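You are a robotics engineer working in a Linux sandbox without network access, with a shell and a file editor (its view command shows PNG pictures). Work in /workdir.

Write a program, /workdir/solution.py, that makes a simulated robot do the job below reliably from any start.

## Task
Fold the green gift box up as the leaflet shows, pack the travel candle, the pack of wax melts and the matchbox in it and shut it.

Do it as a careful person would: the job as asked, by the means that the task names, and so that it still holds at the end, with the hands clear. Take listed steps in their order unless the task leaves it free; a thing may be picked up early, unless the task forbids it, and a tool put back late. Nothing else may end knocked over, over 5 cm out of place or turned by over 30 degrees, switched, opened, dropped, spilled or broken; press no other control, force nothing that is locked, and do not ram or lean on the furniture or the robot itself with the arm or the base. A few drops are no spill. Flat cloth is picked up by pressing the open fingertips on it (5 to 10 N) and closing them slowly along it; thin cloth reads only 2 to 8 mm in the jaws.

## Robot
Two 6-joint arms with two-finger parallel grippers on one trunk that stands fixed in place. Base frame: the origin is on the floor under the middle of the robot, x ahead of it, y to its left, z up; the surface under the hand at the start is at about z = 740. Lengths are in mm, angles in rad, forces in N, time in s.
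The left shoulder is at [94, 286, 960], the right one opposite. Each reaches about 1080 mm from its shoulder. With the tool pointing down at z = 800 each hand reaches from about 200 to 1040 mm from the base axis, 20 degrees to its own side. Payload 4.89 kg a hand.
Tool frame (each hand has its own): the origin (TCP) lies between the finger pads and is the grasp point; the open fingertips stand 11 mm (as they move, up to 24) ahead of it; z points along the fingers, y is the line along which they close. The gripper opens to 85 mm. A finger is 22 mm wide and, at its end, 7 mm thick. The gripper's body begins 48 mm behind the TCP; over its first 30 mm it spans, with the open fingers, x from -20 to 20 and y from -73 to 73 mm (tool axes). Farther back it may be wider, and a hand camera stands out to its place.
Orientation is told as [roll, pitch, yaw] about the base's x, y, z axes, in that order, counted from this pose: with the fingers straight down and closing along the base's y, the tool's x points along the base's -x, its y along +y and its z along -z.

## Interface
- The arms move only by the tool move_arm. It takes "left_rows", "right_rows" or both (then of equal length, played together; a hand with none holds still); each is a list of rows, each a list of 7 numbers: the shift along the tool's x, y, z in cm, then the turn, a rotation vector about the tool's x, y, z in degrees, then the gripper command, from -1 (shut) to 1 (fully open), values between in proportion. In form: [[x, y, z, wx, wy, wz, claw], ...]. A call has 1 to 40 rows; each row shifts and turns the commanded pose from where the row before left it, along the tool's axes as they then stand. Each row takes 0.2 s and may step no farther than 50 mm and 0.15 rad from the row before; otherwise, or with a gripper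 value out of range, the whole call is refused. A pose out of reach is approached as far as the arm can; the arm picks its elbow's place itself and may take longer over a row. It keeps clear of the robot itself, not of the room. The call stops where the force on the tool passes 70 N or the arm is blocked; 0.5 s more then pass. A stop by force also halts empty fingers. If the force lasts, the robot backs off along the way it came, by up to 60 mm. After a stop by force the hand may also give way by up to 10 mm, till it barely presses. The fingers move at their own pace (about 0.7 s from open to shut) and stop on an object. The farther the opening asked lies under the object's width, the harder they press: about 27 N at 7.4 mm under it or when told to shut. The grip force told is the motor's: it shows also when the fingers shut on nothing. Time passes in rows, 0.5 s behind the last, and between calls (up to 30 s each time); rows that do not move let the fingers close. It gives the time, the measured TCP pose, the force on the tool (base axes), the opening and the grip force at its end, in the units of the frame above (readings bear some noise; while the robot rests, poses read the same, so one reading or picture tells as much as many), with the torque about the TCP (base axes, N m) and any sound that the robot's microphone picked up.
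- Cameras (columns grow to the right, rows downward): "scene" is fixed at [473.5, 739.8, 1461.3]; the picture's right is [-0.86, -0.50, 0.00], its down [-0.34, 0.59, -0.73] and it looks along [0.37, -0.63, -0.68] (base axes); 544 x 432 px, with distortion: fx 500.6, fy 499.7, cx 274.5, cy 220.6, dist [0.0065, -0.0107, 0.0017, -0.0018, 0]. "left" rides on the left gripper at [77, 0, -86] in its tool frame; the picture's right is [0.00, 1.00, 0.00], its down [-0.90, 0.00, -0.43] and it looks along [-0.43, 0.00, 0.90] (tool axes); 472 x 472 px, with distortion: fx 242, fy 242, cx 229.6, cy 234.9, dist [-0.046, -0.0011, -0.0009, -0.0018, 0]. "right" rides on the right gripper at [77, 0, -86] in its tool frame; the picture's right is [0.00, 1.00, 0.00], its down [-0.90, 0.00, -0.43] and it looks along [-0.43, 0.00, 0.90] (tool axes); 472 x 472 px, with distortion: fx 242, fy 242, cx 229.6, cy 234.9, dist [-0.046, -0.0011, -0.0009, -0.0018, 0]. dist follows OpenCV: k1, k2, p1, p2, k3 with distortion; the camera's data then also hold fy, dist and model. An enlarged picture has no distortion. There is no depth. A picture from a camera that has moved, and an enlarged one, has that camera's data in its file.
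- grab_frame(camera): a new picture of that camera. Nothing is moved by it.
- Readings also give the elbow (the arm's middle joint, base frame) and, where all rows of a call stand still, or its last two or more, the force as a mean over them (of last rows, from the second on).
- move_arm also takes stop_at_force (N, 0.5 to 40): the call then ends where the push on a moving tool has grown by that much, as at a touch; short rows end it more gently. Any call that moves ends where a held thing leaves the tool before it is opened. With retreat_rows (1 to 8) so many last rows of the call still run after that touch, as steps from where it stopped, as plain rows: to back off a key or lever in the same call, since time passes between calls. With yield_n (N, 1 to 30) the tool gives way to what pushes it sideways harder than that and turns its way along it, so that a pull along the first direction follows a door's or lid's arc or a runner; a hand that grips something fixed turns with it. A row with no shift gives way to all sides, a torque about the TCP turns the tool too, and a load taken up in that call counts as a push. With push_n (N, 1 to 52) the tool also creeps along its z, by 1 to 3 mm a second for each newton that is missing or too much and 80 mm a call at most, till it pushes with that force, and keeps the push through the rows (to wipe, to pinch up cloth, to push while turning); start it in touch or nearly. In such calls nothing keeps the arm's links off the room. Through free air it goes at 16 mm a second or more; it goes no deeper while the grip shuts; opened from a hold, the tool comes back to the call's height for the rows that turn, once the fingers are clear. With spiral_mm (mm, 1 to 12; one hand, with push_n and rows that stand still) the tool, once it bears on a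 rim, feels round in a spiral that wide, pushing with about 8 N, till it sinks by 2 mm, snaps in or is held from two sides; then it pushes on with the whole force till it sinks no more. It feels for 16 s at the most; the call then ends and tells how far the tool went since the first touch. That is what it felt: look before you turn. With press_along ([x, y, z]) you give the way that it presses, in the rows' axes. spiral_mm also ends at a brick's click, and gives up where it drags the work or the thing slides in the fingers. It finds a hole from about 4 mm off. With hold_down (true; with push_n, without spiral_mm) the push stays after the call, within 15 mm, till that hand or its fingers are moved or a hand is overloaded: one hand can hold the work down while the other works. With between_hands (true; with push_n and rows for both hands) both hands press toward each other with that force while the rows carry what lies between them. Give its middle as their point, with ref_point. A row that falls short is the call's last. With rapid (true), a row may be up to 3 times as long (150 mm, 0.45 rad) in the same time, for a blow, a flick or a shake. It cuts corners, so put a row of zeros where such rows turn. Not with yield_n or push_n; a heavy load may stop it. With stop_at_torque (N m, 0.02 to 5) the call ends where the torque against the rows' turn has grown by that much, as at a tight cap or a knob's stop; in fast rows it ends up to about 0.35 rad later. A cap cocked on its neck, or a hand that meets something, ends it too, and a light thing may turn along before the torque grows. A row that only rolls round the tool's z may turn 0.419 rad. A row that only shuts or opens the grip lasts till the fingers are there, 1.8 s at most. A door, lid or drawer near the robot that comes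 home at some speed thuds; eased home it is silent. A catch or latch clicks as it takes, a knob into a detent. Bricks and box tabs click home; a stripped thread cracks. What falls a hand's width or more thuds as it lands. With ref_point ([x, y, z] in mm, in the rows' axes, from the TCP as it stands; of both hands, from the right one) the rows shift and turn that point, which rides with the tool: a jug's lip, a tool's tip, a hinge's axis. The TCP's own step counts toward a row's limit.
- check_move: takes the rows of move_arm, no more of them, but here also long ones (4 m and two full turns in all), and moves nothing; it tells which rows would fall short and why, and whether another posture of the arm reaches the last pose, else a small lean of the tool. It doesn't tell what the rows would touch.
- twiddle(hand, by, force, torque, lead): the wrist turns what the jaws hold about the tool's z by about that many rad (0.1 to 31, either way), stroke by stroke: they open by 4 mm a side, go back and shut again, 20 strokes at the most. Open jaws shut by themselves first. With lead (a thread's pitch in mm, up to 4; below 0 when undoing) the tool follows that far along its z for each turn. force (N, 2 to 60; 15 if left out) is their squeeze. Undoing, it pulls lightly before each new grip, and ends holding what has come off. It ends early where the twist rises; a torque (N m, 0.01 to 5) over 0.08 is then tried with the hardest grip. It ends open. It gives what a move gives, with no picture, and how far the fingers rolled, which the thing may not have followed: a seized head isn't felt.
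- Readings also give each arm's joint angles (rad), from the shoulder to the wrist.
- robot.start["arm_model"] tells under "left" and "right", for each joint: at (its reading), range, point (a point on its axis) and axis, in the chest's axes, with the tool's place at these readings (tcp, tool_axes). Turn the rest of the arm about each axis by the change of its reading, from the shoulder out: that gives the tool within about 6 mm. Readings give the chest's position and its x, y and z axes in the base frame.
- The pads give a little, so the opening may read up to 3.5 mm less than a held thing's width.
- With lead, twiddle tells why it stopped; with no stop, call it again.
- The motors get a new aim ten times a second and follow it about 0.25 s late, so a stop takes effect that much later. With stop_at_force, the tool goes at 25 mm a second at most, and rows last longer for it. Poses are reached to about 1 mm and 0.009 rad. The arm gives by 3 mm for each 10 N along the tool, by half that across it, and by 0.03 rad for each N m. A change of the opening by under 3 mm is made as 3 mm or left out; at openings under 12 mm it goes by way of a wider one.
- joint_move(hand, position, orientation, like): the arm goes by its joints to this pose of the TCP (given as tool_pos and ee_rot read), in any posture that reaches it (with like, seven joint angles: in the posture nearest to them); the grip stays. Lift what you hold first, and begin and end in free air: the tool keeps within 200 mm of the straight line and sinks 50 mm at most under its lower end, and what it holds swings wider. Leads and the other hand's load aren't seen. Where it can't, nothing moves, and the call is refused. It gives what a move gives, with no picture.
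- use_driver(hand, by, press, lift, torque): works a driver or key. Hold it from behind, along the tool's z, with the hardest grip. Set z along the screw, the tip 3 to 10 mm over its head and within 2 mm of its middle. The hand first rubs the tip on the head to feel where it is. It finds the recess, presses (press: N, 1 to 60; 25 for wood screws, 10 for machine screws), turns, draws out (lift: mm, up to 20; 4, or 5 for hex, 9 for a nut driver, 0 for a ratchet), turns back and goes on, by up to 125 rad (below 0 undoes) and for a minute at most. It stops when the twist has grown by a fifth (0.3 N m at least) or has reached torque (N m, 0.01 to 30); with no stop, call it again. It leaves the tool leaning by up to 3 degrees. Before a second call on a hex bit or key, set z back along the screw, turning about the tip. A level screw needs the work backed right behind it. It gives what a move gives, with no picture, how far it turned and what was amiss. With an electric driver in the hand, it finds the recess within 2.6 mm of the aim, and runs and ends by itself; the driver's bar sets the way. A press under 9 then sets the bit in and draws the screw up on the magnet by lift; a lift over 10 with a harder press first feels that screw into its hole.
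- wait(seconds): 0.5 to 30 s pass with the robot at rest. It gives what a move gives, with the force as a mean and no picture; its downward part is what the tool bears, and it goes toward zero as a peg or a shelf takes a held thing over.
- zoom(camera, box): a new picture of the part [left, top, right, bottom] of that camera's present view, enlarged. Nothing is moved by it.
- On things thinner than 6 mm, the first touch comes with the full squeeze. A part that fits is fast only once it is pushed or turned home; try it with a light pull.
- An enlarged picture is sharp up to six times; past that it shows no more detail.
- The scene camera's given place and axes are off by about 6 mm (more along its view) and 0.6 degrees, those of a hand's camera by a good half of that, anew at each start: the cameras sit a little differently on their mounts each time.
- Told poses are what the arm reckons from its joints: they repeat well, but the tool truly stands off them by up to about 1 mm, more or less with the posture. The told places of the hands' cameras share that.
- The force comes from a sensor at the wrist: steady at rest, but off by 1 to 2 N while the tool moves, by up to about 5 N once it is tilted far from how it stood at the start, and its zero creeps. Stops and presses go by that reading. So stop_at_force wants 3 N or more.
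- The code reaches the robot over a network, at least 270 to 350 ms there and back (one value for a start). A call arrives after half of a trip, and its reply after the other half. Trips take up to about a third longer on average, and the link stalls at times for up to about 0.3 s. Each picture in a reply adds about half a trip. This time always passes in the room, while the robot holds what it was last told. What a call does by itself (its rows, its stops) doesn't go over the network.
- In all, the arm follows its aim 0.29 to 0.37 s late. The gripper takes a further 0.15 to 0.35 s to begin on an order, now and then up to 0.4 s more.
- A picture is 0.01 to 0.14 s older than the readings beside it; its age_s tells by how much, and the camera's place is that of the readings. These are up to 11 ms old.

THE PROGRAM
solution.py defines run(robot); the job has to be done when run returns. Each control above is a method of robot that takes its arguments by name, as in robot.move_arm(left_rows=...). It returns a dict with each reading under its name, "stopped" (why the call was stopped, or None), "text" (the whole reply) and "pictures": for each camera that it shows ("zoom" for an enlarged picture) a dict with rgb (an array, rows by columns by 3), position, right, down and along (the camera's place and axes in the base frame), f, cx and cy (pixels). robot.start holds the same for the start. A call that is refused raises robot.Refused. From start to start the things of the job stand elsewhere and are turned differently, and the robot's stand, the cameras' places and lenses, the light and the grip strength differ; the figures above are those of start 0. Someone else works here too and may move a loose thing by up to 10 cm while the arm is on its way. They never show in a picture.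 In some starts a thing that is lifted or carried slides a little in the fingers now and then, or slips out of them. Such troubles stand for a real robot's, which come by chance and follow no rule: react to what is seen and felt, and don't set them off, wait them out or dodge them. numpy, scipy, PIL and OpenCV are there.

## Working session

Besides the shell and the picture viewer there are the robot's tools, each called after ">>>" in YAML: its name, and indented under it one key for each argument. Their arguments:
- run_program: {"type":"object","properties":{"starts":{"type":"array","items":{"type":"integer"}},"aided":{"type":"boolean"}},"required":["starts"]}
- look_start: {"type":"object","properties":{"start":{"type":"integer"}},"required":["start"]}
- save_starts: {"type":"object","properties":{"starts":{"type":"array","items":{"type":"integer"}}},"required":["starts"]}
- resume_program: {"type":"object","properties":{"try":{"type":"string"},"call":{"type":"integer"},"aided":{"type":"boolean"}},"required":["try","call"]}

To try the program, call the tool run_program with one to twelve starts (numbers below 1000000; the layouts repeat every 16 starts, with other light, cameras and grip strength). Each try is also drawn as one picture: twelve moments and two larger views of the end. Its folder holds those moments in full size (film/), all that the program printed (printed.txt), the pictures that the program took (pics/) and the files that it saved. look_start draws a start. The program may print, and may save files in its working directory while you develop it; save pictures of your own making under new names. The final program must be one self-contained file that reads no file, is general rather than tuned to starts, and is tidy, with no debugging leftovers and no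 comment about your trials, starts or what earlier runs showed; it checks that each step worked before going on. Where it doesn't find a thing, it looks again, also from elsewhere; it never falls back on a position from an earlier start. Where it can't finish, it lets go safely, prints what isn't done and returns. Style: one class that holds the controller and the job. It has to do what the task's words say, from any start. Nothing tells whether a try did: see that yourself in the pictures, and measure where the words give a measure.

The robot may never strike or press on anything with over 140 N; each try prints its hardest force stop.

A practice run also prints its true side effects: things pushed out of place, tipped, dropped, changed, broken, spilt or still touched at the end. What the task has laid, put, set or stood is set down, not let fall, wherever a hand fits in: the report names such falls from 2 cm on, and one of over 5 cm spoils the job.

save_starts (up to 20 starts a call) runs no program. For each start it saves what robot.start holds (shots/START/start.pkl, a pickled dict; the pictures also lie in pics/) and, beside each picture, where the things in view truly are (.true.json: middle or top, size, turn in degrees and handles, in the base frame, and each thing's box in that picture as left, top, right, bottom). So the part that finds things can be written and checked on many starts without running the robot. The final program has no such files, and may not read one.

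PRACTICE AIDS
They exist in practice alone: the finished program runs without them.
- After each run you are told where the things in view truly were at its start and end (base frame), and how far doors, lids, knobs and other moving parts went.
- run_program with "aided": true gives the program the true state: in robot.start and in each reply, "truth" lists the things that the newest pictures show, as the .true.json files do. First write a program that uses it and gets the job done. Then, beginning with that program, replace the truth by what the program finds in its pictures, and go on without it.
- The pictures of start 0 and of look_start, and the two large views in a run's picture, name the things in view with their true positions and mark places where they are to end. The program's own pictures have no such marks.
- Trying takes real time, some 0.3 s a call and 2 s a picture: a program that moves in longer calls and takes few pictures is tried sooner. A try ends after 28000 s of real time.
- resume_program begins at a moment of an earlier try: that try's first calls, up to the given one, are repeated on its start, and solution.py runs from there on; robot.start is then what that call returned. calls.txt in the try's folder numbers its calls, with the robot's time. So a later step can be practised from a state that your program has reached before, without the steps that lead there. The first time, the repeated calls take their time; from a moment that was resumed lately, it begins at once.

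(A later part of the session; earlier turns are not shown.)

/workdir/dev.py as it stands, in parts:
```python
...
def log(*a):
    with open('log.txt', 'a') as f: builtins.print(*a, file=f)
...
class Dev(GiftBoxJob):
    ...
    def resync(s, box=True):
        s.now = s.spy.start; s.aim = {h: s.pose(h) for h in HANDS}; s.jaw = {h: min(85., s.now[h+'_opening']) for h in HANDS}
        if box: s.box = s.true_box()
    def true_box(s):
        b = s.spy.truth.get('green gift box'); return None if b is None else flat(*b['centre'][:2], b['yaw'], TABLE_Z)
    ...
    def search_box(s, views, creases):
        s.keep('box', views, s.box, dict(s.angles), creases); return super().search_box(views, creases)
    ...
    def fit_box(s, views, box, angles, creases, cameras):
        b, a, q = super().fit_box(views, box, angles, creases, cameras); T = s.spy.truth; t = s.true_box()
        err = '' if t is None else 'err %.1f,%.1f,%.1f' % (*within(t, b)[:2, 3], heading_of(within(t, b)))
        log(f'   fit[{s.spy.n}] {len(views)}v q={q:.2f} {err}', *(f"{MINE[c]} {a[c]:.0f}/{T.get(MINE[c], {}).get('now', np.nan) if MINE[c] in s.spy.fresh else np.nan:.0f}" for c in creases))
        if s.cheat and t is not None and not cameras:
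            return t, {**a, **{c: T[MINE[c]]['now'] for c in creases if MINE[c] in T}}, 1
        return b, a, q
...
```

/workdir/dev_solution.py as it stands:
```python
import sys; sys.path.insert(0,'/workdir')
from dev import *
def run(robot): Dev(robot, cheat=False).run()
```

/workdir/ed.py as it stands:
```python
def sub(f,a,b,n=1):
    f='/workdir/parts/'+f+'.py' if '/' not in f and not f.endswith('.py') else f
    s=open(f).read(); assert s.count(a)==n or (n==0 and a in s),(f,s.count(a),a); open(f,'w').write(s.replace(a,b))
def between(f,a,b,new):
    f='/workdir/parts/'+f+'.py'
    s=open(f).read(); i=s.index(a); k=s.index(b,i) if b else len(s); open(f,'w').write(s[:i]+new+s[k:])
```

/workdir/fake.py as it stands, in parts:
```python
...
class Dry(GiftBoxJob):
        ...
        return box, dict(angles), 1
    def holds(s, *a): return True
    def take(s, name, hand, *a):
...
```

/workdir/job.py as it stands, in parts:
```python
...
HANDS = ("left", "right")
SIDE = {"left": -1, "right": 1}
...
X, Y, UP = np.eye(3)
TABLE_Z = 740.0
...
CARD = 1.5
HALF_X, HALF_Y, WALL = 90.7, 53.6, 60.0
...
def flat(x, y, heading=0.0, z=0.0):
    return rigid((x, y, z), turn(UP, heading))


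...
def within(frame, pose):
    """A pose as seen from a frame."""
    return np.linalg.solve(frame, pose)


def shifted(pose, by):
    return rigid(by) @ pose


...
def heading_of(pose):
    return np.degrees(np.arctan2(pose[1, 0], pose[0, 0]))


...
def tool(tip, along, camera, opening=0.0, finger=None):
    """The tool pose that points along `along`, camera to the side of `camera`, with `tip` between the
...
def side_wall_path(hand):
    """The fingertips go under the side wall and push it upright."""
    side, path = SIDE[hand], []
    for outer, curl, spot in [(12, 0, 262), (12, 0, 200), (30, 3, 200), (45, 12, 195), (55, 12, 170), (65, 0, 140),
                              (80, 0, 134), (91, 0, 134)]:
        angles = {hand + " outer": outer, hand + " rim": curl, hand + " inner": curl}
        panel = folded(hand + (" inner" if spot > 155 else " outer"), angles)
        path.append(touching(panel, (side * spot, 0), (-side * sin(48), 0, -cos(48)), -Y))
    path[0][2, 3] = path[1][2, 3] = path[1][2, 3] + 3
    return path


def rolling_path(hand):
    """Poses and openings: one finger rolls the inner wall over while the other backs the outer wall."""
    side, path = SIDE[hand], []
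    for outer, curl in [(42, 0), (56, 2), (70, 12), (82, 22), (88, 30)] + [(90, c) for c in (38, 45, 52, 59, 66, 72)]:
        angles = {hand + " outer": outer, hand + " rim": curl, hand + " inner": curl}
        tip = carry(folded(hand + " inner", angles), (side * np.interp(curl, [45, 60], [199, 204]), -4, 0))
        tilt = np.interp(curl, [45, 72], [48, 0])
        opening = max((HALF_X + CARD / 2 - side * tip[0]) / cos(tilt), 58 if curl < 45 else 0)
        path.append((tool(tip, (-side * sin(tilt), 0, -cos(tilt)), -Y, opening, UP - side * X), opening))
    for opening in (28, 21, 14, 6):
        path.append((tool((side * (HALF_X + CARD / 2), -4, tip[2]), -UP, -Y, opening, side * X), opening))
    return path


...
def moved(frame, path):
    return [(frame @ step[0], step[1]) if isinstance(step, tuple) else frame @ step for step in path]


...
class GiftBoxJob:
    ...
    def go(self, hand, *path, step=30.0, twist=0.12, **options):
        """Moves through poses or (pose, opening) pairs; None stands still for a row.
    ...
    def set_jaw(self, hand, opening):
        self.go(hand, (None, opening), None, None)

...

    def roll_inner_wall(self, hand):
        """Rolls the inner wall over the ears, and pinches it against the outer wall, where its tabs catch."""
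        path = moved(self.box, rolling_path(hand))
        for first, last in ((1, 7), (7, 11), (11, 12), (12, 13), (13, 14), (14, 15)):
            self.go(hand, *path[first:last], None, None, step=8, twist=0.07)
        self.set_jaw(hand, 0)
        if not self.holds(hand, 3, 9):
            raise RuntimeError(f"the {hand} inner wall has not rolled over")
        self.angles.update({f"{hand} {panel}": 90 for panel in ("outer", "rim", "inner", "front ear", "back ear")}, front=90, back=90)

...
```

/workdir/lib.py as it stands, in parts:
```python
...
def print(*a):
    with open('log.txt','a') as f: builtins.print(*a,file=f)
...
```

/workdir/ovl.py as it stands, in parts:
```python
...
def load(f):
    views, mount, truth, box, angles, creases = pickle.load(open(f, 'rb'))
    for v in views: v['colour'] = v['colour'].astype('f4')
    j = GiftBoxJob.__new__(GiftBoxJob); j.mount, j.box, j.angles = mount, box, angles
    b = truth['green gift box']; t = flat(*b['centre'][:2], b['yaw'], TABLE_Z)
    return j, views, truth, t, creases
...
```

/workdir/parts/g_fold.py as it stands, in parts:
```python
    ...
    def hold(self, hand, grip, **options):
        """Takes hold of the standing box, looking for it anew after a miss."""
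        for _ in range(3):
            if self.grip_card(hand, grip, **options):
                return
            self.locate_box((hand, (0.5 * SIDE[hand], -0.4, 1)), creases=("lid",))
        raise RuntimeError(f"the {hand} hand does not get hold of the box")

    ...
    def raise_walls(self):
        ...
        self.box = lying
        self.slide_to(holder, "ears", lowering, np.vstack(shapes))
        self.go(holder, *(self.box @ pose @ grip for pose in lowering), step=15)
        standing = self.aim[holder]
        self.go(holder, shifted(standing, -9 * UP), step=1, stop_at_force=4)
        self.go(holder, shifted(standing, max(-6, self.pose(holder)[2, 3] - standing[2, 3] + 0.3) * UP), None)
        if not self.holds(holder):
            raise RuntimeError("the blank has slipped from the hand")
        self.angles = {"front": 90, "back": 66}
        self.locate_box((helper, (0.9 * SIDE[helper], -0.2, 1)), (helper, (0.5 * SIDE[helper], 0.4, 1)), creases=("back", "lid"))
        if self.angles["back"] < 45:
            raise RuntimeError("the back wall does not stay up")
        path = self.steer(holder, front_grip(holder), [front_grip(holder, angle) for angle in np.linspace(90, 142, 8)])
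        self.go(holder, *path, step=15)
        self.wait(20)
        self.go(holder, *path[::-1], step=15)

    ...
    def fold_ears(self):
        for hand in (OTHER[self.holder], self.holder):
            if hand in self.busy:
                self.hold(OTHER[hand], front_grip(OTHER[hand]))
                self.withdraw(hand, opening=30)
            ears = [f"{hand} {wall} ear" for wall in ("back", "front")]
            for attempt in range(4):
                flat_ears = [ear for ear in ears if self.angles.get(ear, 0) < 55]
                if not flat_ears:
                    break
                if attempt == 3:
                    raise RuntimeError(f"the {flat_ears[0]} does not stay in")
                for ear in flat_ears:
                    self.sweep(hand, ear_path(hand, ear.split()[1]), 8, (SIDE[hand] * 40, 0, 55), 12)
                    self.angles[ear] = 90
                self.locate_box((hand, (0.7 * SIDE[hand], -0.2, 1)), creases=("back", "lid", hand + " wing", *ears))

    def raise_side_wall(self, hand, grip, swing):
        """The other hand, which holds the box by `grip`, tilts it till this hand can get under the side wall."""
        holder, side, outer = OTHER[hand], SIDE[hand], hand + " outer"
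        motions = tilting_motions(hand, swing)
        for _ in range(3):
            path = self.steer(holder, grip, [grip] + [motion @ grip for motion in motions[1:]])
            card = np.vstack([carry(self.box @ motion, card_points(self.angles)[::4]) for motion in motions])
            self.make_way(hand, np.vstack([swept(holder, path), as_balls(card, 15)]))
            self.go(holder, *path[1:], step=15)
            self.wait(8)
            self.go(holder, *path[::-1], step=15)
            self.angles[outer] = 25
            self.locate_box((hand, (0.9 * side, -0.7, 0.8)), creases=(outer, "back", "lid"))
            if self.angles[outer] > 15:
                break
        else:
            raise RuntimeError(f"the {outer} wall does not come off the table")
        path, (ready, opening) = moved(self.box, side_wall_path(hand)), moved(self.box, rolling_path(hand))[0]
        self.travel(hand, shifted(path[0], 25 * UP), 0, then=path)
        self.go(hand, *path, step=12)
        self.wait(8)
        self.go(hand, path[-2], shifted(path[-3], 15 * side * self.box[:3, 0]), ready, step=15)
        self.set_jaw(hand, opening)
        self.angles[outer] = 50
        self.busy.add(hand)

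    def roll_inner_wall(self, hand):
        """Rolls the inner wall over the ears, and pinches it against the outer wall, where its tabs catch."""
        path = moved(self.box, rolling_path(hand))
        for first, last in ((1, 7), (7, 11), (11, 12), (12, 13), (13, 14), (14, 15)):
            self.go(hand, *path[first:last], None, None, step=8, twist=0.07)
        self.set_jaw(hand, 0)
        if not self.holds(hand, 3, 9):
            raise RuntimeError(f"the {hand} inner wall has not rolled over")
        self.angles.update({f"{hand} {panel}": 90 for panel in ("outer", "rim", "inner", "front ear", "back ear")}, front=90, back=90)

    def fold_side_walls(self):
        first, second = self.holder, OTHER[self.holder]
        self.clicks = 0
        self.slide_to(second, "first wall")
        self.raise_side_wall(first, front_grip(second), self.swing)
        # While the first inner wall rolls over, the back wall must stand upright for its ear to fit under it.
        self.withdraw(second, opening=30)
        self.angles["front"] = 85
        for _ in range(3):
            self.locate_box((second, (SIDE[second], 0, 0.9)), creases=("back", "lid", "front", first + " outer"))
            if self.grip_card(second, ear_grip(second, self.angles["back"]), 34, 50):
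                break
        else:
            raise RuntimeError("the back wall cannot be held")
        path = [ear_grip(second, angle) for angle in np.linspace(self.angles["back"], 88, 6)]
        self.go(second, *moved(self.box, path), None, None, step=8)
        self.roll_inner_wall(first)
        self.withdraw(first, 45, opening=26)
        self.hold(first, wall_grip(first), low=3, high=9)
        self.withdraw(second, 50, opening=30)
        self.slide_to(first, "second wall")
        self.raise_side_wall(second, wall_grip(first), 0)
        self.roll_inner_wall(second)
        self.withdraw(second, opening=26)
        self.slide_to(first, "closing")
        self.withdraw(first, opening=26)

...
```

```bash
cd /workdir; for s in 100 102 103 105 108; do echo "--- $s"; sed -n '/=== 4/,/=== 6/p' runs/043_start$s/log.txt | grep "roll_inner\|press<\|2v.* F " | cut -c1-150 | sed 's/<fold_side_walls//; s/roll_inner_wall//; s/STOP in row [0-9]* (.*hand): the held thing left the tool; t*h*/LOST/' | tr '\n' ';'; echo; done
```

```text
--- 100
   fit[138] 2v q=0.88 err -2.0,-0.4,-0.3 B 64/65 LID 1/-0 F 85/84 Ro 53/50;[143]  R Ri=13 Ro=90 Rt=73 box@689,209,741,-101,0;[144]  R Ri=44 Rt=99;[145]  R Rbe=92 Rfe=90 Ri=49;[146]  R Ri=56;[147]  R Rbe=89 Ri=72 Rt=94;[148]  R LOST Ri=96 Rt=84;[149]  R LOST ;[151] set_jaw< R o=6.8/39N ;[173]  L Lbe=92 Li=12 Lo=90 Lt=73;[174]  L Li=46 Lt=96;[175]  L Lfe=90 Li=51;[176]  L Li=60;[177]  L Lbe=89 Li=71;[178]  L Li=103 Lt=77;[179] set_jaw< L o=6.5/3N ;[192] press<press_rim L F=[-1.2 -0.4  8.2] !heard: click, click Li=91 Lt=88;[196] press<press_rim R F=[-2.2  0.7  8.2] !heard: click, click Ri=90 Rt=89;
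--- 102
   fit[116] 2v q=1.01 err -1.3,-0.7,0.3 B 64/65 LID 1/-0 F 87/85 Lo 50/49;[121]  L Li=11 Lo=90 Lt=75 box@742,135,741,-63,0;[122]  L Lfe=90 Li=42 Lt=102;[123]  L Lbe=94 Li=49;[124]  L Li=57;[125]  L Lbe=91 Li=81 Lt=87;[126]  L Li=106 Lt=75;[127] set_jaw< L o=6.8/10N ;[149]  R Ri=12 Ro=90 Rt=74;[150]  R Ri=44 Rt=99;[151]  R Rfe=90 Ri=51;[152]  R Ri=60;[153]  R Ri=80 Rt=89;[154]  R Ri=106 Rt=74;[155] set_jaw< R o=6.5/6N ;[168] press<press_rim R F=[-1.7  0.2  8.9] !heard: click, click Ri=90 Rt=89;[172] press<press_rim L F=[-2.   0.1  9.3] !heard: click, click Li=91 Lt=88;
--- 103
   fit[137] 2v q=1.04 err -0.8,0.7,0.0 B 66/66 LID -1/-1 F 85/84 Ro 51/49;[142]  R Ri=13 Ro=90 Rt=71 box@688,38,741,-91,0;[143]  R Rbe=91 Rfe=89 Ri=45 Rt=97;[144]  R Ri=50;[145]  R Ri=58 Rt=100;[146]  R Ri=67;[147]  R Ri=102 Rt=78;[170]  L Lbe=99 Li=12 Lo=91 Lt=75;[171]  L Lbe=94 Li=55 Lt=92;[172]  L Li=59;[173]  L Li=67;[174]  L Lbe=90 Lfe=90 Li=75;[175]  L LOST Li=99 Lt=80;[177] set_jaw< L o=6.4/25N Lt=84;[190] press<press_rim L F=[-2.   0.1  9.7] !heard: click, click Li=91 Lt=89;[194] press<press_rim R F=[-2.5  0.2 10.1] !heard: click, click Ri=91 Rt=89;
--- 105
   fit[154] 2v q=1.00 err -0.2,0.3,0.5 B 65/66 LID 2/-1 F 86/85 Lo 48/49;[159]  L Li=11 Lo=90 Lt=74;[160]  L Lbe=94 Lfe=90 Li=40 Lt=102;[161]  L Li=46;[162]  L Li=56;[163]  L Lbe=89 Li=71 Lt=95;[164]  L Li=104 Lt=76;[165] set_jaw< L o=6.3/5N ;[187]  R Ri=13 Ro=90 Rt=73;[188]  R Ri=43 Rt=100;[189]  R Rfe=90 Ri=50;[190]  R Ri=58;[191]  R Ri=68;[192]  R Ri=102 Rt=78;[193] set_jaw< R o=6.3/27N Ri=100 Rt=81;[206] press<press_rim R F=[-1.6  0.7  9.2] !heard: click, click Ri=91 Rt=89;[210] press<press_rim L F=[-3.1  1.   9.1] !heard: click, click Li=90 Lt=89;
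--- 108
   fit[127] 2v q=0.97 err 0.4,0.6,0.1 B 65/66 LID 0/-0 F 86/84 Ro 56/49;[132]  R Ri=12 Ro=90 Rt=74;[133]  R Ri=44 Rt=99;[134]  R Rbe=93 Rfe=90 Ri=50;[135]  R Ri=57 Rt=102;[136]  R Rbe=90 Ri=74 Rt=92;[137]  R Ri=106 Rt=75;[138] set_jaw< R o=6.9/7N ;[160]  L Lbe=101 Li=12 Lo=91 Lt=73;[161]  L Lbe=95 Li=49 Lt=93;[162]  L Li=55;[163]  L Li=66;[164]  L Lbe=91 Lfe=90 Li=75;[165]  L Li=108 Lt=72;[166] set_jaw< L o=6.4/7N ;[179] press<press_rim L F=[-1.4  0.1  8.2] !heard: click, click Li=90 Lt=89;[183] press<press_rim R F=[-1.8 -0.5 10.1] !heard: click, click Ri=91 Rt=88;
```

```bash
cd /workdir
cat > /tmp/f2.py <<'E'
import sys; sys.path.insert(0,'/workdir')
from ovl import *
rows = []
for f in sorted(glob.glob('runs/04*/v_*_box.pkl')+glob.glob('runs/036*/v_*_box.pkl')):
    j, views, truth, t, creases = load(f)
    if not ('front' in creases and 'back' in creases): continue
    out = []
    for fix in (0, 1):
        c = tuple(x for x in creases if x != 'lid' or not fix)
        if fix: j.angles['lid'] = -.5
        b, a, q = j.fit_box(views, *j.search_box(views, c), c, [])
        out.append((*within(t, b)[:2, 3], a['back']-truth['B']['now']))
    rows.append(out); print(f[5:], truth['LID']['now'], truth['TUCK']['now'], *np.array(out))
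R = np.array(rows); print(np.sqrt((R**2).mean(0)), R.mean(0))
E
python3 /tmp/f2.py
cat > solution.py <<'E'
import sys; sys.path.insert(0,'/workdir')
from dev import *
RUN,CALL,hand='043_start111',167,'left'
def run(robot):
    j=Dev(robot,resume=RUN+':4'); j.spy.n=CALL; j.resync(False); j.busy=set(HANDS)
    j.box=j.aim[hand]@np.linalg.inv(rolling_path(hand)[10][0]); log(within(j.true_box(),j.box)[:3,3])
    j.box=flat(*j.box[:2,3],heading_of(j.box),TABLE_Z)
    side=SIDE[hand]; H=hand[0].upper()
    for op,z in ((29,14.5),(24,11.5),(20,10),(16,10),(12,11),(6,13),(0,13)):
        j.go(hand,(j.box@tool((side*(HALF_X+CARD/2),-4,z),-UP,-Y,op,side*X),op),None,None,step=8)
        log(op,j.now[hand+'_opening'],j.now[hand+'_grasp_force'],np.array(j.now[hand+'_ft_force'])@j.box[:3,:3],[j.spy.truth[H+k]['now'] for k in 'oti'])
E
```

```text
036_start1/v_158_box.pkl -0.9 0.5 [ 1.  -0.3 -0.6] [ 0.8 -0.2  0.2]
036_start13/v_172_box.pkl -0.6 0.8 [0.1 0.4 0.6] [0.1 0.3 0.3]
036_start3/v_147_box.pkl -0.6 0.5 [ 0.4  0.4 -1.8] [1.2 0.8 0.2]
036_start8/v_128_box.pkl -0.5 0.3 [-1.1 -0.8 -2.6] [-1.3 -0.6  0.3]
040_start13/v_169_box.pkl -0.5 0.3 [0.1 0.3 0.3] [0.1 0.3 0.2]
040_start14/v_177_box.pkl -0.6 0.4 [ 0.  -0.  -1.7] [-0.1  0.2  0.3]
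040_start5/v_141_box.pkl -0.3 0.3 [-0.   0.2 -0.3] [-0.1  0.2  0.9]
040_start8/v_156_box.pkl -0.7 0.3 [-0.3 -0.4 -2.8] [-0.4 -0.4 -0. ]
043_start100/v_138_box.pkl -0.5 0.3 [-2.  -0.4 -0.6] [-2.2 -0.2  0.9]
043_start102/v_116_box.pkl -0.5 0.3 [-1.3 -0.7 -1.2] [-1.  -0.5 -0. ]
043_start103/v_137_box.pkl -0.7 0.4 [-0.8  0.7  0.3] [-0.8  0.7  0.3]
043_start105/v_154_box.pkl -0.7 0.5 [-0.2  0.3 -1.3] [0.1 0.5 0.1]
043_start106/v_148_box.pkl -0.6 0.7 [-0.9  2.4 -3.4] [-1.   2.4 -0.2]
043_start107/v_137_box.pkl -0.5 1.3 [-0.4 -0.8 -0.2] [-0.3 -0.8  0.7]
043_start108/v_127_box.pkl -0.5 0.6 [ 0.4  0.6 -0.3] [0.3 0.6 0.1]
043_start111/v_161_box.pkl -0.6 0.7 [0.8 1.2 2.1] [0.8 1.1 0.7]
[[0.8 0.8 1.6]
 [0.9 0.8 0.4]] [[-0.3  0.2 -0.8]
 [-0.3  0.3  0.3]]
```

>>> resume_program:
  try: "043_start111"
  call: 167
  aided: true

```text
start 111: the program ran to its end; ended at 513 s after 7 calls; force stops 0; side effects: gift box right back ear is still touched; gift box left side is still touched; gift box left inner is still touched; picture: runs/044_start111/film.png
truly, at the start (base frame, mm): green gift box middle [755.0, 193.0, 741.0], turned -33.0 degrees; travel candle middle [685.0, 551.0, 753.0], turned 175.0 degrees; green gift box inside top [758.0, 196.0, 742.0], turned -33.0 degrees; pack of wax melts middle [877.0, -54.0, 749.0], turned -110.0 degrees; matchbox middle [779.0, -209.0, 748.0], turned -56.0 degrees; green gift box left lid wing middle [757.0, 390.0, 741.0], turned to 0.0 degrees (shut 90.0, open 0.0); green gift box left back ear middle [706.0, 322.0, 741.0], turned to 0.0 degrees (shut 90.0, open 0.0); green gift box left inner wall middle [600.0, 293.0, 741.0], turned to -0.0 degrees (shut 90.0, open 0.0); green gift box left wall top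 middle [626.0, 276.0, 741.0], turned to -0.0 degrees (shut 90.0, open 0.0); green gift box left outer wall middle [654.0, 258.0, 741.0], turned to -0.0 degrees (shut 90.0, open 0.0); green gift box lid middle [845.0, 332.0, 741.0], turned to -0.0 degrees (shut 90.0, open 0.0); green gift box tuck flap middle [888.0, 399.0, 741.0], turned to -0.0 degrees (shut 90.0, open 0.0); green gift box back wall middle [801.0, 263.0, 741.0], turned to -0.0 degrees (shut 90.0, open 0.0); green gift box left front ear middle [617.0, 184.0, 741.0], turned to -0.0 degrees (shut 90.0, open 0.0); green gift box front wall middle [711.0, 123.0, 741.0], turned to 0.0 degrees (shut 90.0, open 0.0); green gift box right front ear middle [805.0, 64.0, 741.0], turned to -0.0 degrees (shut 90.0, open 0.0)
truly, at the end (base frame, mm): green gift box middle [695.0, 196.0, 742.0], turned -89.0 degrees; travel candle middle [659.0, 633.0, 753.0], turned 175.0 degrees; green gift box inside top [699.0, 196.0, 743.0], turned -89.0 degrees; pack of wax melts middle [689.0, -266.0, 749.0], turned -111.0 degrees; matchbox middle [779.0, -209.0, 748.0], turned -56.0 degrees; green gift box left inner wall middle [695.0, 282.0, 774.0], turned to 95.5 degrees (shut 90.0, open 0.0); green gift box left outer wall middle [695.0, 286.0, 773.0], turned to 89.6 degrees (shut 90.0, open 0.0); green gift box right back ear middle [728.0, 107.0, 771.0], turned to 90.0 degrees (shut 90.0, open 0.0); green gift box left wall top middle [695.0, 284.0, 803.0], turned to 85.0 degrees (shut 90.0, open 0.0); green gift box left front ear middle [662.0, 284.0, 774.0], turned to 89.4 degrees (shut 90.0, open 0.0); green gift box left back ear middle [727.0, 284.0, 772.0], turned to 89.5 degrees (shut 90.0, open 0.0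); green gift box right front ear middle [664.0, 108.0, 772.0], turned to 92.5 degrees (shut 90.0, open 0.0); green gift box right outer wall middle [697.0, 75.0, 742.0], turned to 0.8 degrees (shut 90.0, open 0.0); green gift box right lid wing middle [758.0, 90.0, 854.0], turned to 0.3 degrees (shut 90.0, open 0.0); green gift box right wall top middle [697.0, 42.0, 742.0], turned to -0.0 degrees (shut 90.0, open 0.0); green gift box back wall middle [751.0, 196.0, 772.0], turned to 87.0 degrees (shut 90.0, open 0.0)
truly, parts that move: green gift box left lid wing turns from 90 (shut) to 0 (open) degrees: 0 at the start, -0.5 to 0.3 on the way, -0.5 at the end; green gift box left back ear turns from 90 (shut) to 0 (open) degrees: 0 at the start, -0.1 to 161.7 on the way, 89.5 at the end; green gift box left inner wall turns from 90 (shut) to 0 (open) degrees: -0 at the start, -0 to 96.3 on the way, 95.5 at the end; green gift box left wall top turns from 90 (shut) to 0 (open) degrees: -0 at the start, -0 to 100.5 on the way, 85 at the end; green gift box left outer wall turns from 90 (shut) to 0 (open) degrees: -0 at the start, -0.4 to 90.7 on the way, 89.6 at the end; green gift box lid turns from 90 (shut) to 0 (open) degrees: -0 at the start, -0.6 to 0.3 on the way, -0.6 at the end; green gift box tuck flap turns from 90 (shut) to 0 (open) degrees: -0 at the start, -0.1 to 0.9 on the way, 0.7 at the end; green gift box back wall turns from 90 (shut) to 0 (open) degrees: -0 at the start, -0 to 138.1 on the way, 87 at the end
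```

```bash
cd /workdir; ./lg 60 200 | grep -v "^\[[0-9]*\] _run"
```

```text
[ 2.1 -0.8  0.6]
29 29.2 0.1 [0.  1.1 2.2] [90.5, 100.5, 53.1]
24 24.8 0.7 [0.1 0.1 0.3] [89.4, 95.3, 64.3]
20 20.4 0.7 [-0.8  0.5  1.4] [89.6, 96.8, 67.8]
16 18.4 3.1 [2.  0.7 0.7] [89.2, 92.5, 74.4]
12 14.4 3.8 [ 0.5  0.4 -0.1] [89.2, 81.7, 89.8]
6 6.8 1.6 [-1.4  0.2 -0.4] [89.6, 83.8, 96.3]
0 6.4 19.6 [ 3.3  2.  -0.2] [89.6, 85.0, 95.5]
```

```bash
cd /workdir; python3 - <<'E'
from ed import *
sub('b_paths','''    for opening in (28, 21, 14, 6):
        path.append((tool((side * (HALF_X + CARD / 2), -4, tip[2]), -UP, -Y, opening, side * X), opening))
    return path
''','''    return path


def pinching_path(hand):
    """The jaws bring the inner wall against the outer one. Pushed higher up, it would jam on the floor."""
    side = SIDE[hand]
    return [(tool((side * (HALF_X + CARD / 2), -4, height), -UP, -Y, opening, side * X), opening)
            for opening, height in ((29, 14.5), (24, 11.5), (20, 10), (16, 10), (12, 10.5), (6, 11.5))]
''')
between('g_fold','''        for first, last in ((1, 7)''','''        self.angles.update({f"{hand} {panel}": 90''','''        self.go(hand, *path[1:7], None, None, step=8, twist=0.07)
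        self.go(hand, *path[7:], None, None, step=8, twist=0.07)
        for attempt in range(4):
            for pose, opening in moved(self.box, pinching_path(hand))[2 * (attempt > 0):]:
                self.go(hand, (shifted(pose, -attempt * UP), opening), None, None, step=8)
            self.set_jaw(hand, 0)
            if self.now[hand + "_opening"] < 8.5:
                break
        if not self.holds(hand, 4.8, 8.5):
            raise RuntimeError(f"the {hand} inner wall has not rolled over")
''')
sub('g_fold','''(0.5 * SIDE[hand], -0.4, 1)), creases=("lid",))''','''(0.5 * SIDE[hand], -0.4, 1)), creases=("lid" if self.packed else "back",))''')
sub('g_fold','''self.angles = {"front": 90, "back": 66}''','''self.angles = {"front": 90, "back": 66, "lid": -0.5}''')
sub('g_fold','''creases=("back", "lid"))''','''creases=("back",))''')
sub('g_fold','''creases=("back", "lid", hand + " wing", *ears))''','''creases=("back", hand + " wing", *ears))''')
sub('g_fold','''creases=(outer, "back", "lid"))''','''creases=(outer, "back"))''')
sub('g_fold','''creases=("back", "lid", "front", first + " outer"))''','''creases=("back", "front", first + " outer"))''')
sub('fake.py',"def holds(s, *a): return True","def holds(s, *a): return True")
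E
grep -n '"lid"' parts/g_fold.py | cut -c1-150; ./build; python3 fake.py 0 3 8 13 2>&1 | sed 's/   take [a-z]* [a-z]* lean [0-9]* w[0-9]* True//g' | cut -c1-200; cp dev_solution.py solution.py
for s in 100 102 103 105 108; do echo "--- $s"; sed -n '/=== 6/,$p' runs/043_start$s/log.txt | grep "set_down<pack.*STOP\|set_jaw<pack\|fold_tuck<\|shut_lid<.*TUCK\|TUCK.*/[0-9]\|pack<.*@...,[-0-9]*,75" | cut -c1-190 | sed 's/<_run_code//; s/<pack_things//;  s/STOP in row [0-9]* (.*hand): the force on the tool changed *b*y*//; s/\[[0-9]*\] //' | tr '\n' ';'; echo; done
```

```text
27:            self.locate_box((hand, (0.5 * SIDE[hand], -0.4, 1)), creases=("lid" if self.packed else "back",))
145:        self.angles = {"front": 90, "back": 66, "lid": -0.5}
253:            self.locate_box((first if attempt else second, (0, -0.6, 1)), creases=("lid", "left rim", "right rim"))
285:                self.locate_box((hand, (0.35 * side, -0.5, 1)), creases=(wing, "lid", "tuck"))
294:            path = moved(self.box, tuck_path(hand, self.angles.get("lid", 0), self.angles.get("tuck", 0)))
303:            self.locate_box((hand, (SIDE[hand], -0.2, 0.7)), creases=("lid", "tuck"))
320:            if self.angles["lid"] > 66:
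326:                path = curling_path(hand, self.angles["lid"], self.angles["tuck"]) + path
334:            self.locate_box((hand, (SIDE[hand], -0.2, 0.6)), creases=("lid", "tuck"))
335:            if self.angles["lid"] > 86:
== 0
   end right left 299 calls 51 pics 839 s; cpu 8
== 3
   end left left 333 calls 58 pics 913 s; cpu 10
== 8
   end right left 313 calls 52 pics 869 s; cpu 11
== 13
   end right right 334 calls 58 pics 915 s; cpu 14
--- 100
set_down<pack L o=56.4/18N  candle@707,189,755,75,0;pack L candle@710,163,755,77,0;set_down<pack L o=39.7/10N  melts@698,233,751,0,0;pack L melts@696,258,751,0,0;set_down<pack L o=35.9/19N  matchbox@678,212,756,0,0;set_jaw<pack L matchbox@678,212,750,-1,0;fold_tuck L B=85 LID=-16 TUCK=82;fold_tuck L B=90 LID=3 TUCK=51;   fit2v q=0.96 err -0.1,0.3,0.1 LID -1/-2 TUCK 47/48;shut_lid L LID=54 TUCK=122;shut_lid L LID=86 TUCK=93;   fit2v q=0.88 err -0.1,-0.1,-0.2 LID 90/91 TUCK 90/88;
--- 102
set_down<pack L o=55.7/20N  candle@756,119,755,-99,0;pack L candle@758,92,755,-102,0;set_down<pack L o=39.5/12N  melts@748,163,751,0,0;pack L melts@747,189,751,0,0;set_down<pack L o=35.9/18N  ;set_jaw<pack L matchbox@731,142,750,180,0;fold_tuck L B=85 LID=-23 TUCK=91;fold_tuck L B=91 LID=3 TUCK=54;   fit2v q=0.93 err -1.8,1.5,1.2 LID -1/-3 TUCK 52/53;shut_lid L LID=56 TUCK=120;shut_lid L LID=87 TUCK=93;   fit2v q=0.88 err -1.5,0.2,1.0 LID 91/91 TUCK 90/88;
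--- 103
set_down<pack L o=56.0/18N  candle@707,18,755,-42,0;pack L candle@706,-9,755,-51,0;set_down<pack R o=39.6/7N  melts@698,61,751,0,0;pack R melts@696,86,751,2,0;set_down<pack R o=36.0/19N  matchbox@678,37,756,0,0;set_jaw<pack R matchbox@678,37,750,-1,0;fold_tuck L LID=-17 TUCK=82;fold_tuck L B=91 LID=2 TUCK=54;   fit2v q=0.94 err 0.5,1.0,0.5 LID -2/-3 TUCK 48/48;shut_lid L LID=56 TUCK=121;shut_lid L LID=86 TUCK=93;   fit2v q=0.87 err -0.8,0.3,0.4 LID 85/91 TUCK 88/89;   fit2v q=0.88 err -0.9,0.6,0.4 LID 90/91 TUCK 90/89;
--- 105
set_down<pack L o=56.4/18N  candle@760,118,755,92,0;pack L candle@762,92,755,90,0;set_down<pack L o=39.6/8N  melts@752,163,751,0,0;pack L melts@752,188,751,2,0;set_down<pack L o=36.0/18N  ;set_jaw<pack L matchbox@734,141,750,-179,0 melts@753,190,751,-1,0;fold_tuck L B=85 LID=-16 TUCK=80;fold_tuck L B=91 LID=3 TUCK=49;   fit2v q=0.97 err 0.3,1.8,0.7 LID -0/-2 TUCK 45/47;shut_lid L LID=55 TUCK=125;shut_lid L STOP in row 11 (left hand): the held thing left the tool; t LID=65 TUCK=105;shut_lid L LID=87 TUCK=93;   fit2v q=0.95 err -1.0,0.5,0.4 LID 90/91 TUCK 90/88;
--- 108
set_down<pack L o=56.0/18N  candle@705,55,755,25,0;pack L candle@707,28,755,26,0;set_down<pack R o=39.6/10N  melts@694,99,751,0,0;pack R melts@694,124,751,0,0;set_down<pack R o=36.0/19N  ;set_jaw<pack R matchbox@678,76,750,-180,0;fold_tuck L B=85 LID=-26 TUCK=94;fold_tuck L B=91 LID=-1 TUCK=58;   fit2v q=0.99 err 1.2,1.8,0.5 LID -6/-7 TUCK 54/55;shut_lid L LID=52 TUCK=121;shut_lid L LID=85 TUCK=94;   fit2v q=0.91 err -0.2,0.2,0.7 LID 90/91 TUCK 90/89;
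```

>>> run_program:
  starts: [122,123,127,112,113,114,115,117,120,125]
  aided: true

```text
start 122: the program ran to its end; ended at 922 s after 319 calls; force stops 0; side effects: none; picture: runs/045_start122/film.png
truly, at the start (base frame, mm): green gift box middle [728.0, 94.0, 741.0], turned -67.0 degrees; travel candle middle [904.0, 563.0, 753.0], turned 62.0 degrees; green gift box inside top [732.0, 96.0, 742.0], turned -67.0 degrees; pack of wax melts middle [756.0, -161.0, 749.0], turned 41.0 degrees; matchbox middle [641.0, -277.0, 748.0], turned 120.0 degrees; green gift box left front ear middle [609.0, 166.0, 741.0], turned to -0.0 degrees (shut 90.0, open 0.0); green gift box left inner wall middle [656.0, 265.0, 741.0], turned to 0.0 degrees (shut 90.0, open 0.0); green gift box left wall top middle [669.0, 236.0, 741.0], turned to 0.0 degrees (shut 90.0, open 0.0); green gift box left outer wall middle [681.0, 206.0, 741.0], turned to -0.0 degrees (shut 90.0, open 0.0); green gift box front wall middle [652.0, 62.0, 741.0], turned to 0.0 degrees (shut 90.0, open 0.0); green gift box left back ear middle [760.0, 229.0, 741.0], turned to 0.0 degrees (shut 90.0, open 0.0); green gift box right front ear middle [697.0, -41.0, 741.0], turned to -0.0 degrees (shut 90.0, open 0.0); green gift box right inner wall middle [800.0, -76.0, 741.0], turned to 0.0 degrees (shut 90.0, open 0.0); green gift box right wall top middle [788.0, -47.0, 741.0], turned to 0.0 degrees (shut 90.0, open 0.0); green gift box right outer wall middle [776.0, -17.0, 741.0], turned to -0.0 degrees (shut 90.0, open 0.0); green gift box back wall middle [805.0, 127.0, 741.0], turned to -0.0 degrees (shut 90.0, open 0.0)
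truly, at the end (base frame, mm): green gift box middle [697.0, 106.0, 741.0], turned -85.0 degrees; green gift box inside top [701.0, 106.0, 742.0], turned -85.0 degrees; pack of wax melts middle [699.0, 158.0, 751.0], turned 5.0 degrees; green gift box right wall top middle [705.0, 18.0, 801.0], turned to 88.8 degrees (shut 90.0, open 0.0); green gift box right lid wing middle [704.0, 24.0, 777.0], turned to 90.1 degrees (shut 90.0, open 0.0); green gift box right outer wall middle [706.0, 15.0, 771.0], turned to 89.6 degrees (shut 90.0, open 0.0); green gift box right inner wall middle [705.0, 20.0, 772.0], turned to 91.5 degrees (shut 90.0, open 0.0); green gift box right front ear middle [675.0, 15.0, 770.0], turned to 89.8 degrees (shut 90.0, open 0.0); green gift box left wall top middle [689.0, 194.0, 801.0], turned to 88.8 degrees (shut 90.0, open 0.0); green gift box lid middle [697.0, 106.0, 799.0], turned to 91.0 degrees (shut 90.0, open 0.0); green gift box left back ear middle [719.0, 197.0, 769.0], turned to 89.5 degrees (shut 90.0, open 0.0); green gift box left outer wall middle [689.0, 197.0, 771.0], turned to 89.6 degrees (shut 90.0, open 0.0); green gift box left lid wing middle [689.0, 187.0, 777.0], turned to 91.6 degrees (shut 90.0, open 0.0); green gift box left inner wall middle [689.0, 192.0, 772.0], turned to 91.2 degrees (shut 90.0, open 0.0); green gift box tuck flap middle [646.0, 101.0, 770.0], turned to 88.6 degrees (shut 90.0, open 0.0); green gift box front wall middle [644.0, 101.0, 771.0], turned to 89.3 degrees (shut 90.0, open 0.0)
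truly, parts that move: green gift box left front ear turns from 90 (shut) to 0 (open) degrees: -0 at the start, -4.5 to 154.7 on the way, 89.5 at the end; green gift box left inner wall turns from 90 (shut) to 0 (open) degrees: 0 at the start, 0 to 94.7 on the way, 91.2 at the end; green gift box left wall top turns from 90 (shut) to 0 (open) degrees: 0 at the start, 0 to 101.6 on the way, 88.8 at the end; green gift box left outer wall turns from 90 (shut) to 0 (open) degrees: -0 at the start, -0.9 to 90.4 on the way, 89.6 at the end; green gift box front wall turns from 90 (shut) to 0 (open) degrees: 0 at the start, -16.2 to 141.7 on the way, 89.3 at the end; green gift box left back ear turns from 90 (shut) to 0 (open) degrees: 0 at the start, 0 to 161.4 on the way, 89.5 at the end; green gift box right front ear turns from 90 (shut) to 0 (open) degrees: -0 at the start, -4.5 to 156 on the way, 89.8 at the end; green gift box right inner wall turns from 90 (shut) to 0 (open) degrees: 0 at the start, 0 to 106.5 on the way, 91.5 at the end
The box is folded, packed and shut.

start 123: the program ran to its end; ended at 779 s after 286 calls; force stops 0; side effects: none; picture: runs/045_start123/film.png
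truly, at the start (base frame, mm): green gift box middle [748.0, 208.0, 741.0], turned -73.0 degrees; travel candle middle [841.0, 484.0, 753.0], turned 104.0 degrees; green gift box inside top [751.0, 209.0, 742.0], turned -73.0 degrees; pack of wax melts middle [722.0, -182.0, 749.0], turned -71.0 degrees; matchbox middle [910.0, -59.0, 748.0], turned -24.0 degrees; green gift box left inner wall middle [692.0, 384.0, 741.0], turned to 0.0 degrees (shut 90.0, open 0.0); green gift box left wall top middle [702.0, 354.0, 741.0], turned to 0.0 degrees (shut 90.0, open 0.0); green gift box left front ear middle [636.0, 290.0, 741.0], turned to -0.0 degrees (shut 90.0, open 0.0); green gift box left outer wall middle [711.0, 323.0, 741.0], turned to -0.0 degrees (shut 90.0, open 0.0); green gift box right front ear middle [703.0, 76.0, 741.0], turned to -0.0 degrees (shut 90.0, open 0.0); green gift box left back ear middle [792.0, 339.0, 741.0], turned to 0.0 degrees (shut 90.0, open 0.0); green gift box right inner wall middle [803.0, 31.0, 741.0], turned to 0.0 degrees (shut 90.0, open 0.0); green gift box front wall middle [668.0, 183.0, 741.0], turned to 0.0 degrees (shut 90.0, open 0.0); green gift box right wall top middle [794.0, 62.0, 741.0], turned to 0.0 degrees (shut 90.0, open 0.0); green gift box right outer wall middle [784.0, 92.0, 741.0], turned to -0.0 degrees (shut 90.0, open 0.0); green gift box left lid wing middle [875.0, 358.0, 741.0], turned to 0.0 degrees (shut 90.0, open 0.0)
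truly, at the end (base frame, mm): green gift box middle [671.0, 247.0, 741.0], turned -76.0 degrees; travel candle middle [705.0, 210.0, 755.0], turned 107.0 degrees; green gift box inside top [675.0, 248.0, 742.0], turned -76.0 degrees; pack of wax melts middle [677.0, 282.0, 751.0], turned 19.0 degrees; matchbox middle [656.0, 212.0, 764.0], turned 8.0 degrees; green gift box lid middle [724.0, 260.0, 853.0], turned to -0.6 degrees (shut 90.0, open 0.0); green gift box right wall top middle [692.0, 161.0, 801.0], turned to 89.8 degrees (shut 90.0, open 0.0); green gift box front wall middle [619.0, 235.0, 771.0], turned to 89.4 degrees (shut 90.0, open 0.0); green gift box right front ear middle [663.0, 154.0, 770.0], turned to 89.5 degrees (shut 90.0, open 0.0); green gift box right inner wall middle [691.0, 163.0, 772.0], turned to 90.6 degrees (shut 90.0, open 0.0); green gift box right outer wall middle [693.0, 159.0, 771.0], turned to 89.6 degrees (shut 90.0, open 0.0); green gift box right lid wing middle [749.0, 158.0, 855.0], turned to -0.6 degrees (shut 90.0, open 0.0); green gift box tuck flap middle [725.0, 261.0, 933.0], turned to -0.5 degrees (shut 90.0, open 0.0); green gift box back wall middle [723.0, 260.0, 771.0], turned to 89.9 degrees (shut 90.0, open 0.0); green gift box right back ear middle [721.0, 168.0, 769.0], turned to 89.5 degrees (shut 90.0, open 0.0); green gift box left wall top middle [650.0, 334.0, 801.0], turned to 88.9 degrees (shut 90.0, open 0.0)
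truly, parts that move: green gift box left inner wall turns from 90 (shut) to 0 (open) degrees: 0 at the start, 0 to 104 on the way, 90.4 at the end; green gift box left wall top turns from 90 (shut) to 0 (open) degrees: 0 at the start, 0 to 101.8 on the way, 88.9 at the end; green gift box left front ear turns from 90 (shut) to 0 (open) degrees: -0 at the start, -4.7 to 155.7 on the way, 89.5 at the end; green gift box left outer wall turns from 90 (shut) to 0 (open) degrees: -0 at the start, -1 to 90.4 on the way, 89.5 at the end; green gift box right front ear turns from 90 (shut) to 0 (open) degrees: -0 at the start, -4.7 to 155.6 on the way, 89.5 at the end; green gift box left back ear turns from 90 (shut) to 0 (open) degrees: 0 at the start, 0 to 161.4 on the way, 89.5 at the end; green gift box right inner wall turns from 90 (shut) to 0 (open) degrees: 0 at the start, 0 to 101.9 on the way, 90.6 at the end; green gift box front wall turns from 90 (shut) to 0 (open) degrees: 0 at the start, -16.5 to 141.9 on the way, 89.4 at the end
Stopped, as the matchbox does not pass the box's walls. Not done: pack the things; fold the lid's wings; fold the tuck flap; shut the lid.

start 127: the program ran to its end; ended at 929 s after 314 calls; force stops 0; side effects: none; picture: runs/045_start127/film.png
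truly, at the start (base frame, mm): green gift box middle [755.0, 193.0, 741.0], turned -33.0 degrees; travel candle middle [685.0, 551.0, 753.0], turned 175.0 degrees; green gift box inside top [758.0, 196.0, 742.0], turned -33.0 degrees; pack of wax melts middle [877.0, -54.0, 749.0], turned -110.0 degrees; matchbox middle [779.0, -209.0, 748.0], turned -56.0 degrees; green gift box left lid wing middle [757.0, 390.0, 741.0], turned to 0.0 degrees (shut 90.0, open 0.0); green gift box left back ear middle [706.0, 322.0, 741.0], turned to 0.0 degrees (shut 90.0, open 0.0); green gift box left inner wall middle [600.0, 293.0, 741.0], turned to -0.0 degrees (shut 90.0, open 0.0); green gift box left wall top middle [626.0, 276.0, 741.0], turned to -0.0 degrees (shut 90.0, open 0.0); green gift box left outer wall middle [654.0, 258.0, 741.0], turned to -0.0 degrees (shut 90.0, open 0.0); green gift box lid middle [845.0, 332.0, 741.0], turned to -0.0 degrees (shut 90.0, open 0.0); green gift box tuck flap middle [888.0, 399.0, 741.0], turned to -0.0 degrees (shut 90.0, open 0.0); green gift box back wall middle [801.0, 263.0, 741.0], turned to -0.0 degrees (shut 90.0, open 0.0); green gift box left front ear middle [617.0, 184.0, 741.0], turned to -0.0 degrees (shut 90.0, open 0.0); green gift box front wall middle [711.0, 123.0, 741.0], turned to 0.0 degrees (shut 90.0, open 0.0); green gift box right lid wing middle [934.0, 277.0, 741.0], turned to 0.0 degrees (shut 90.0, open 0.0)
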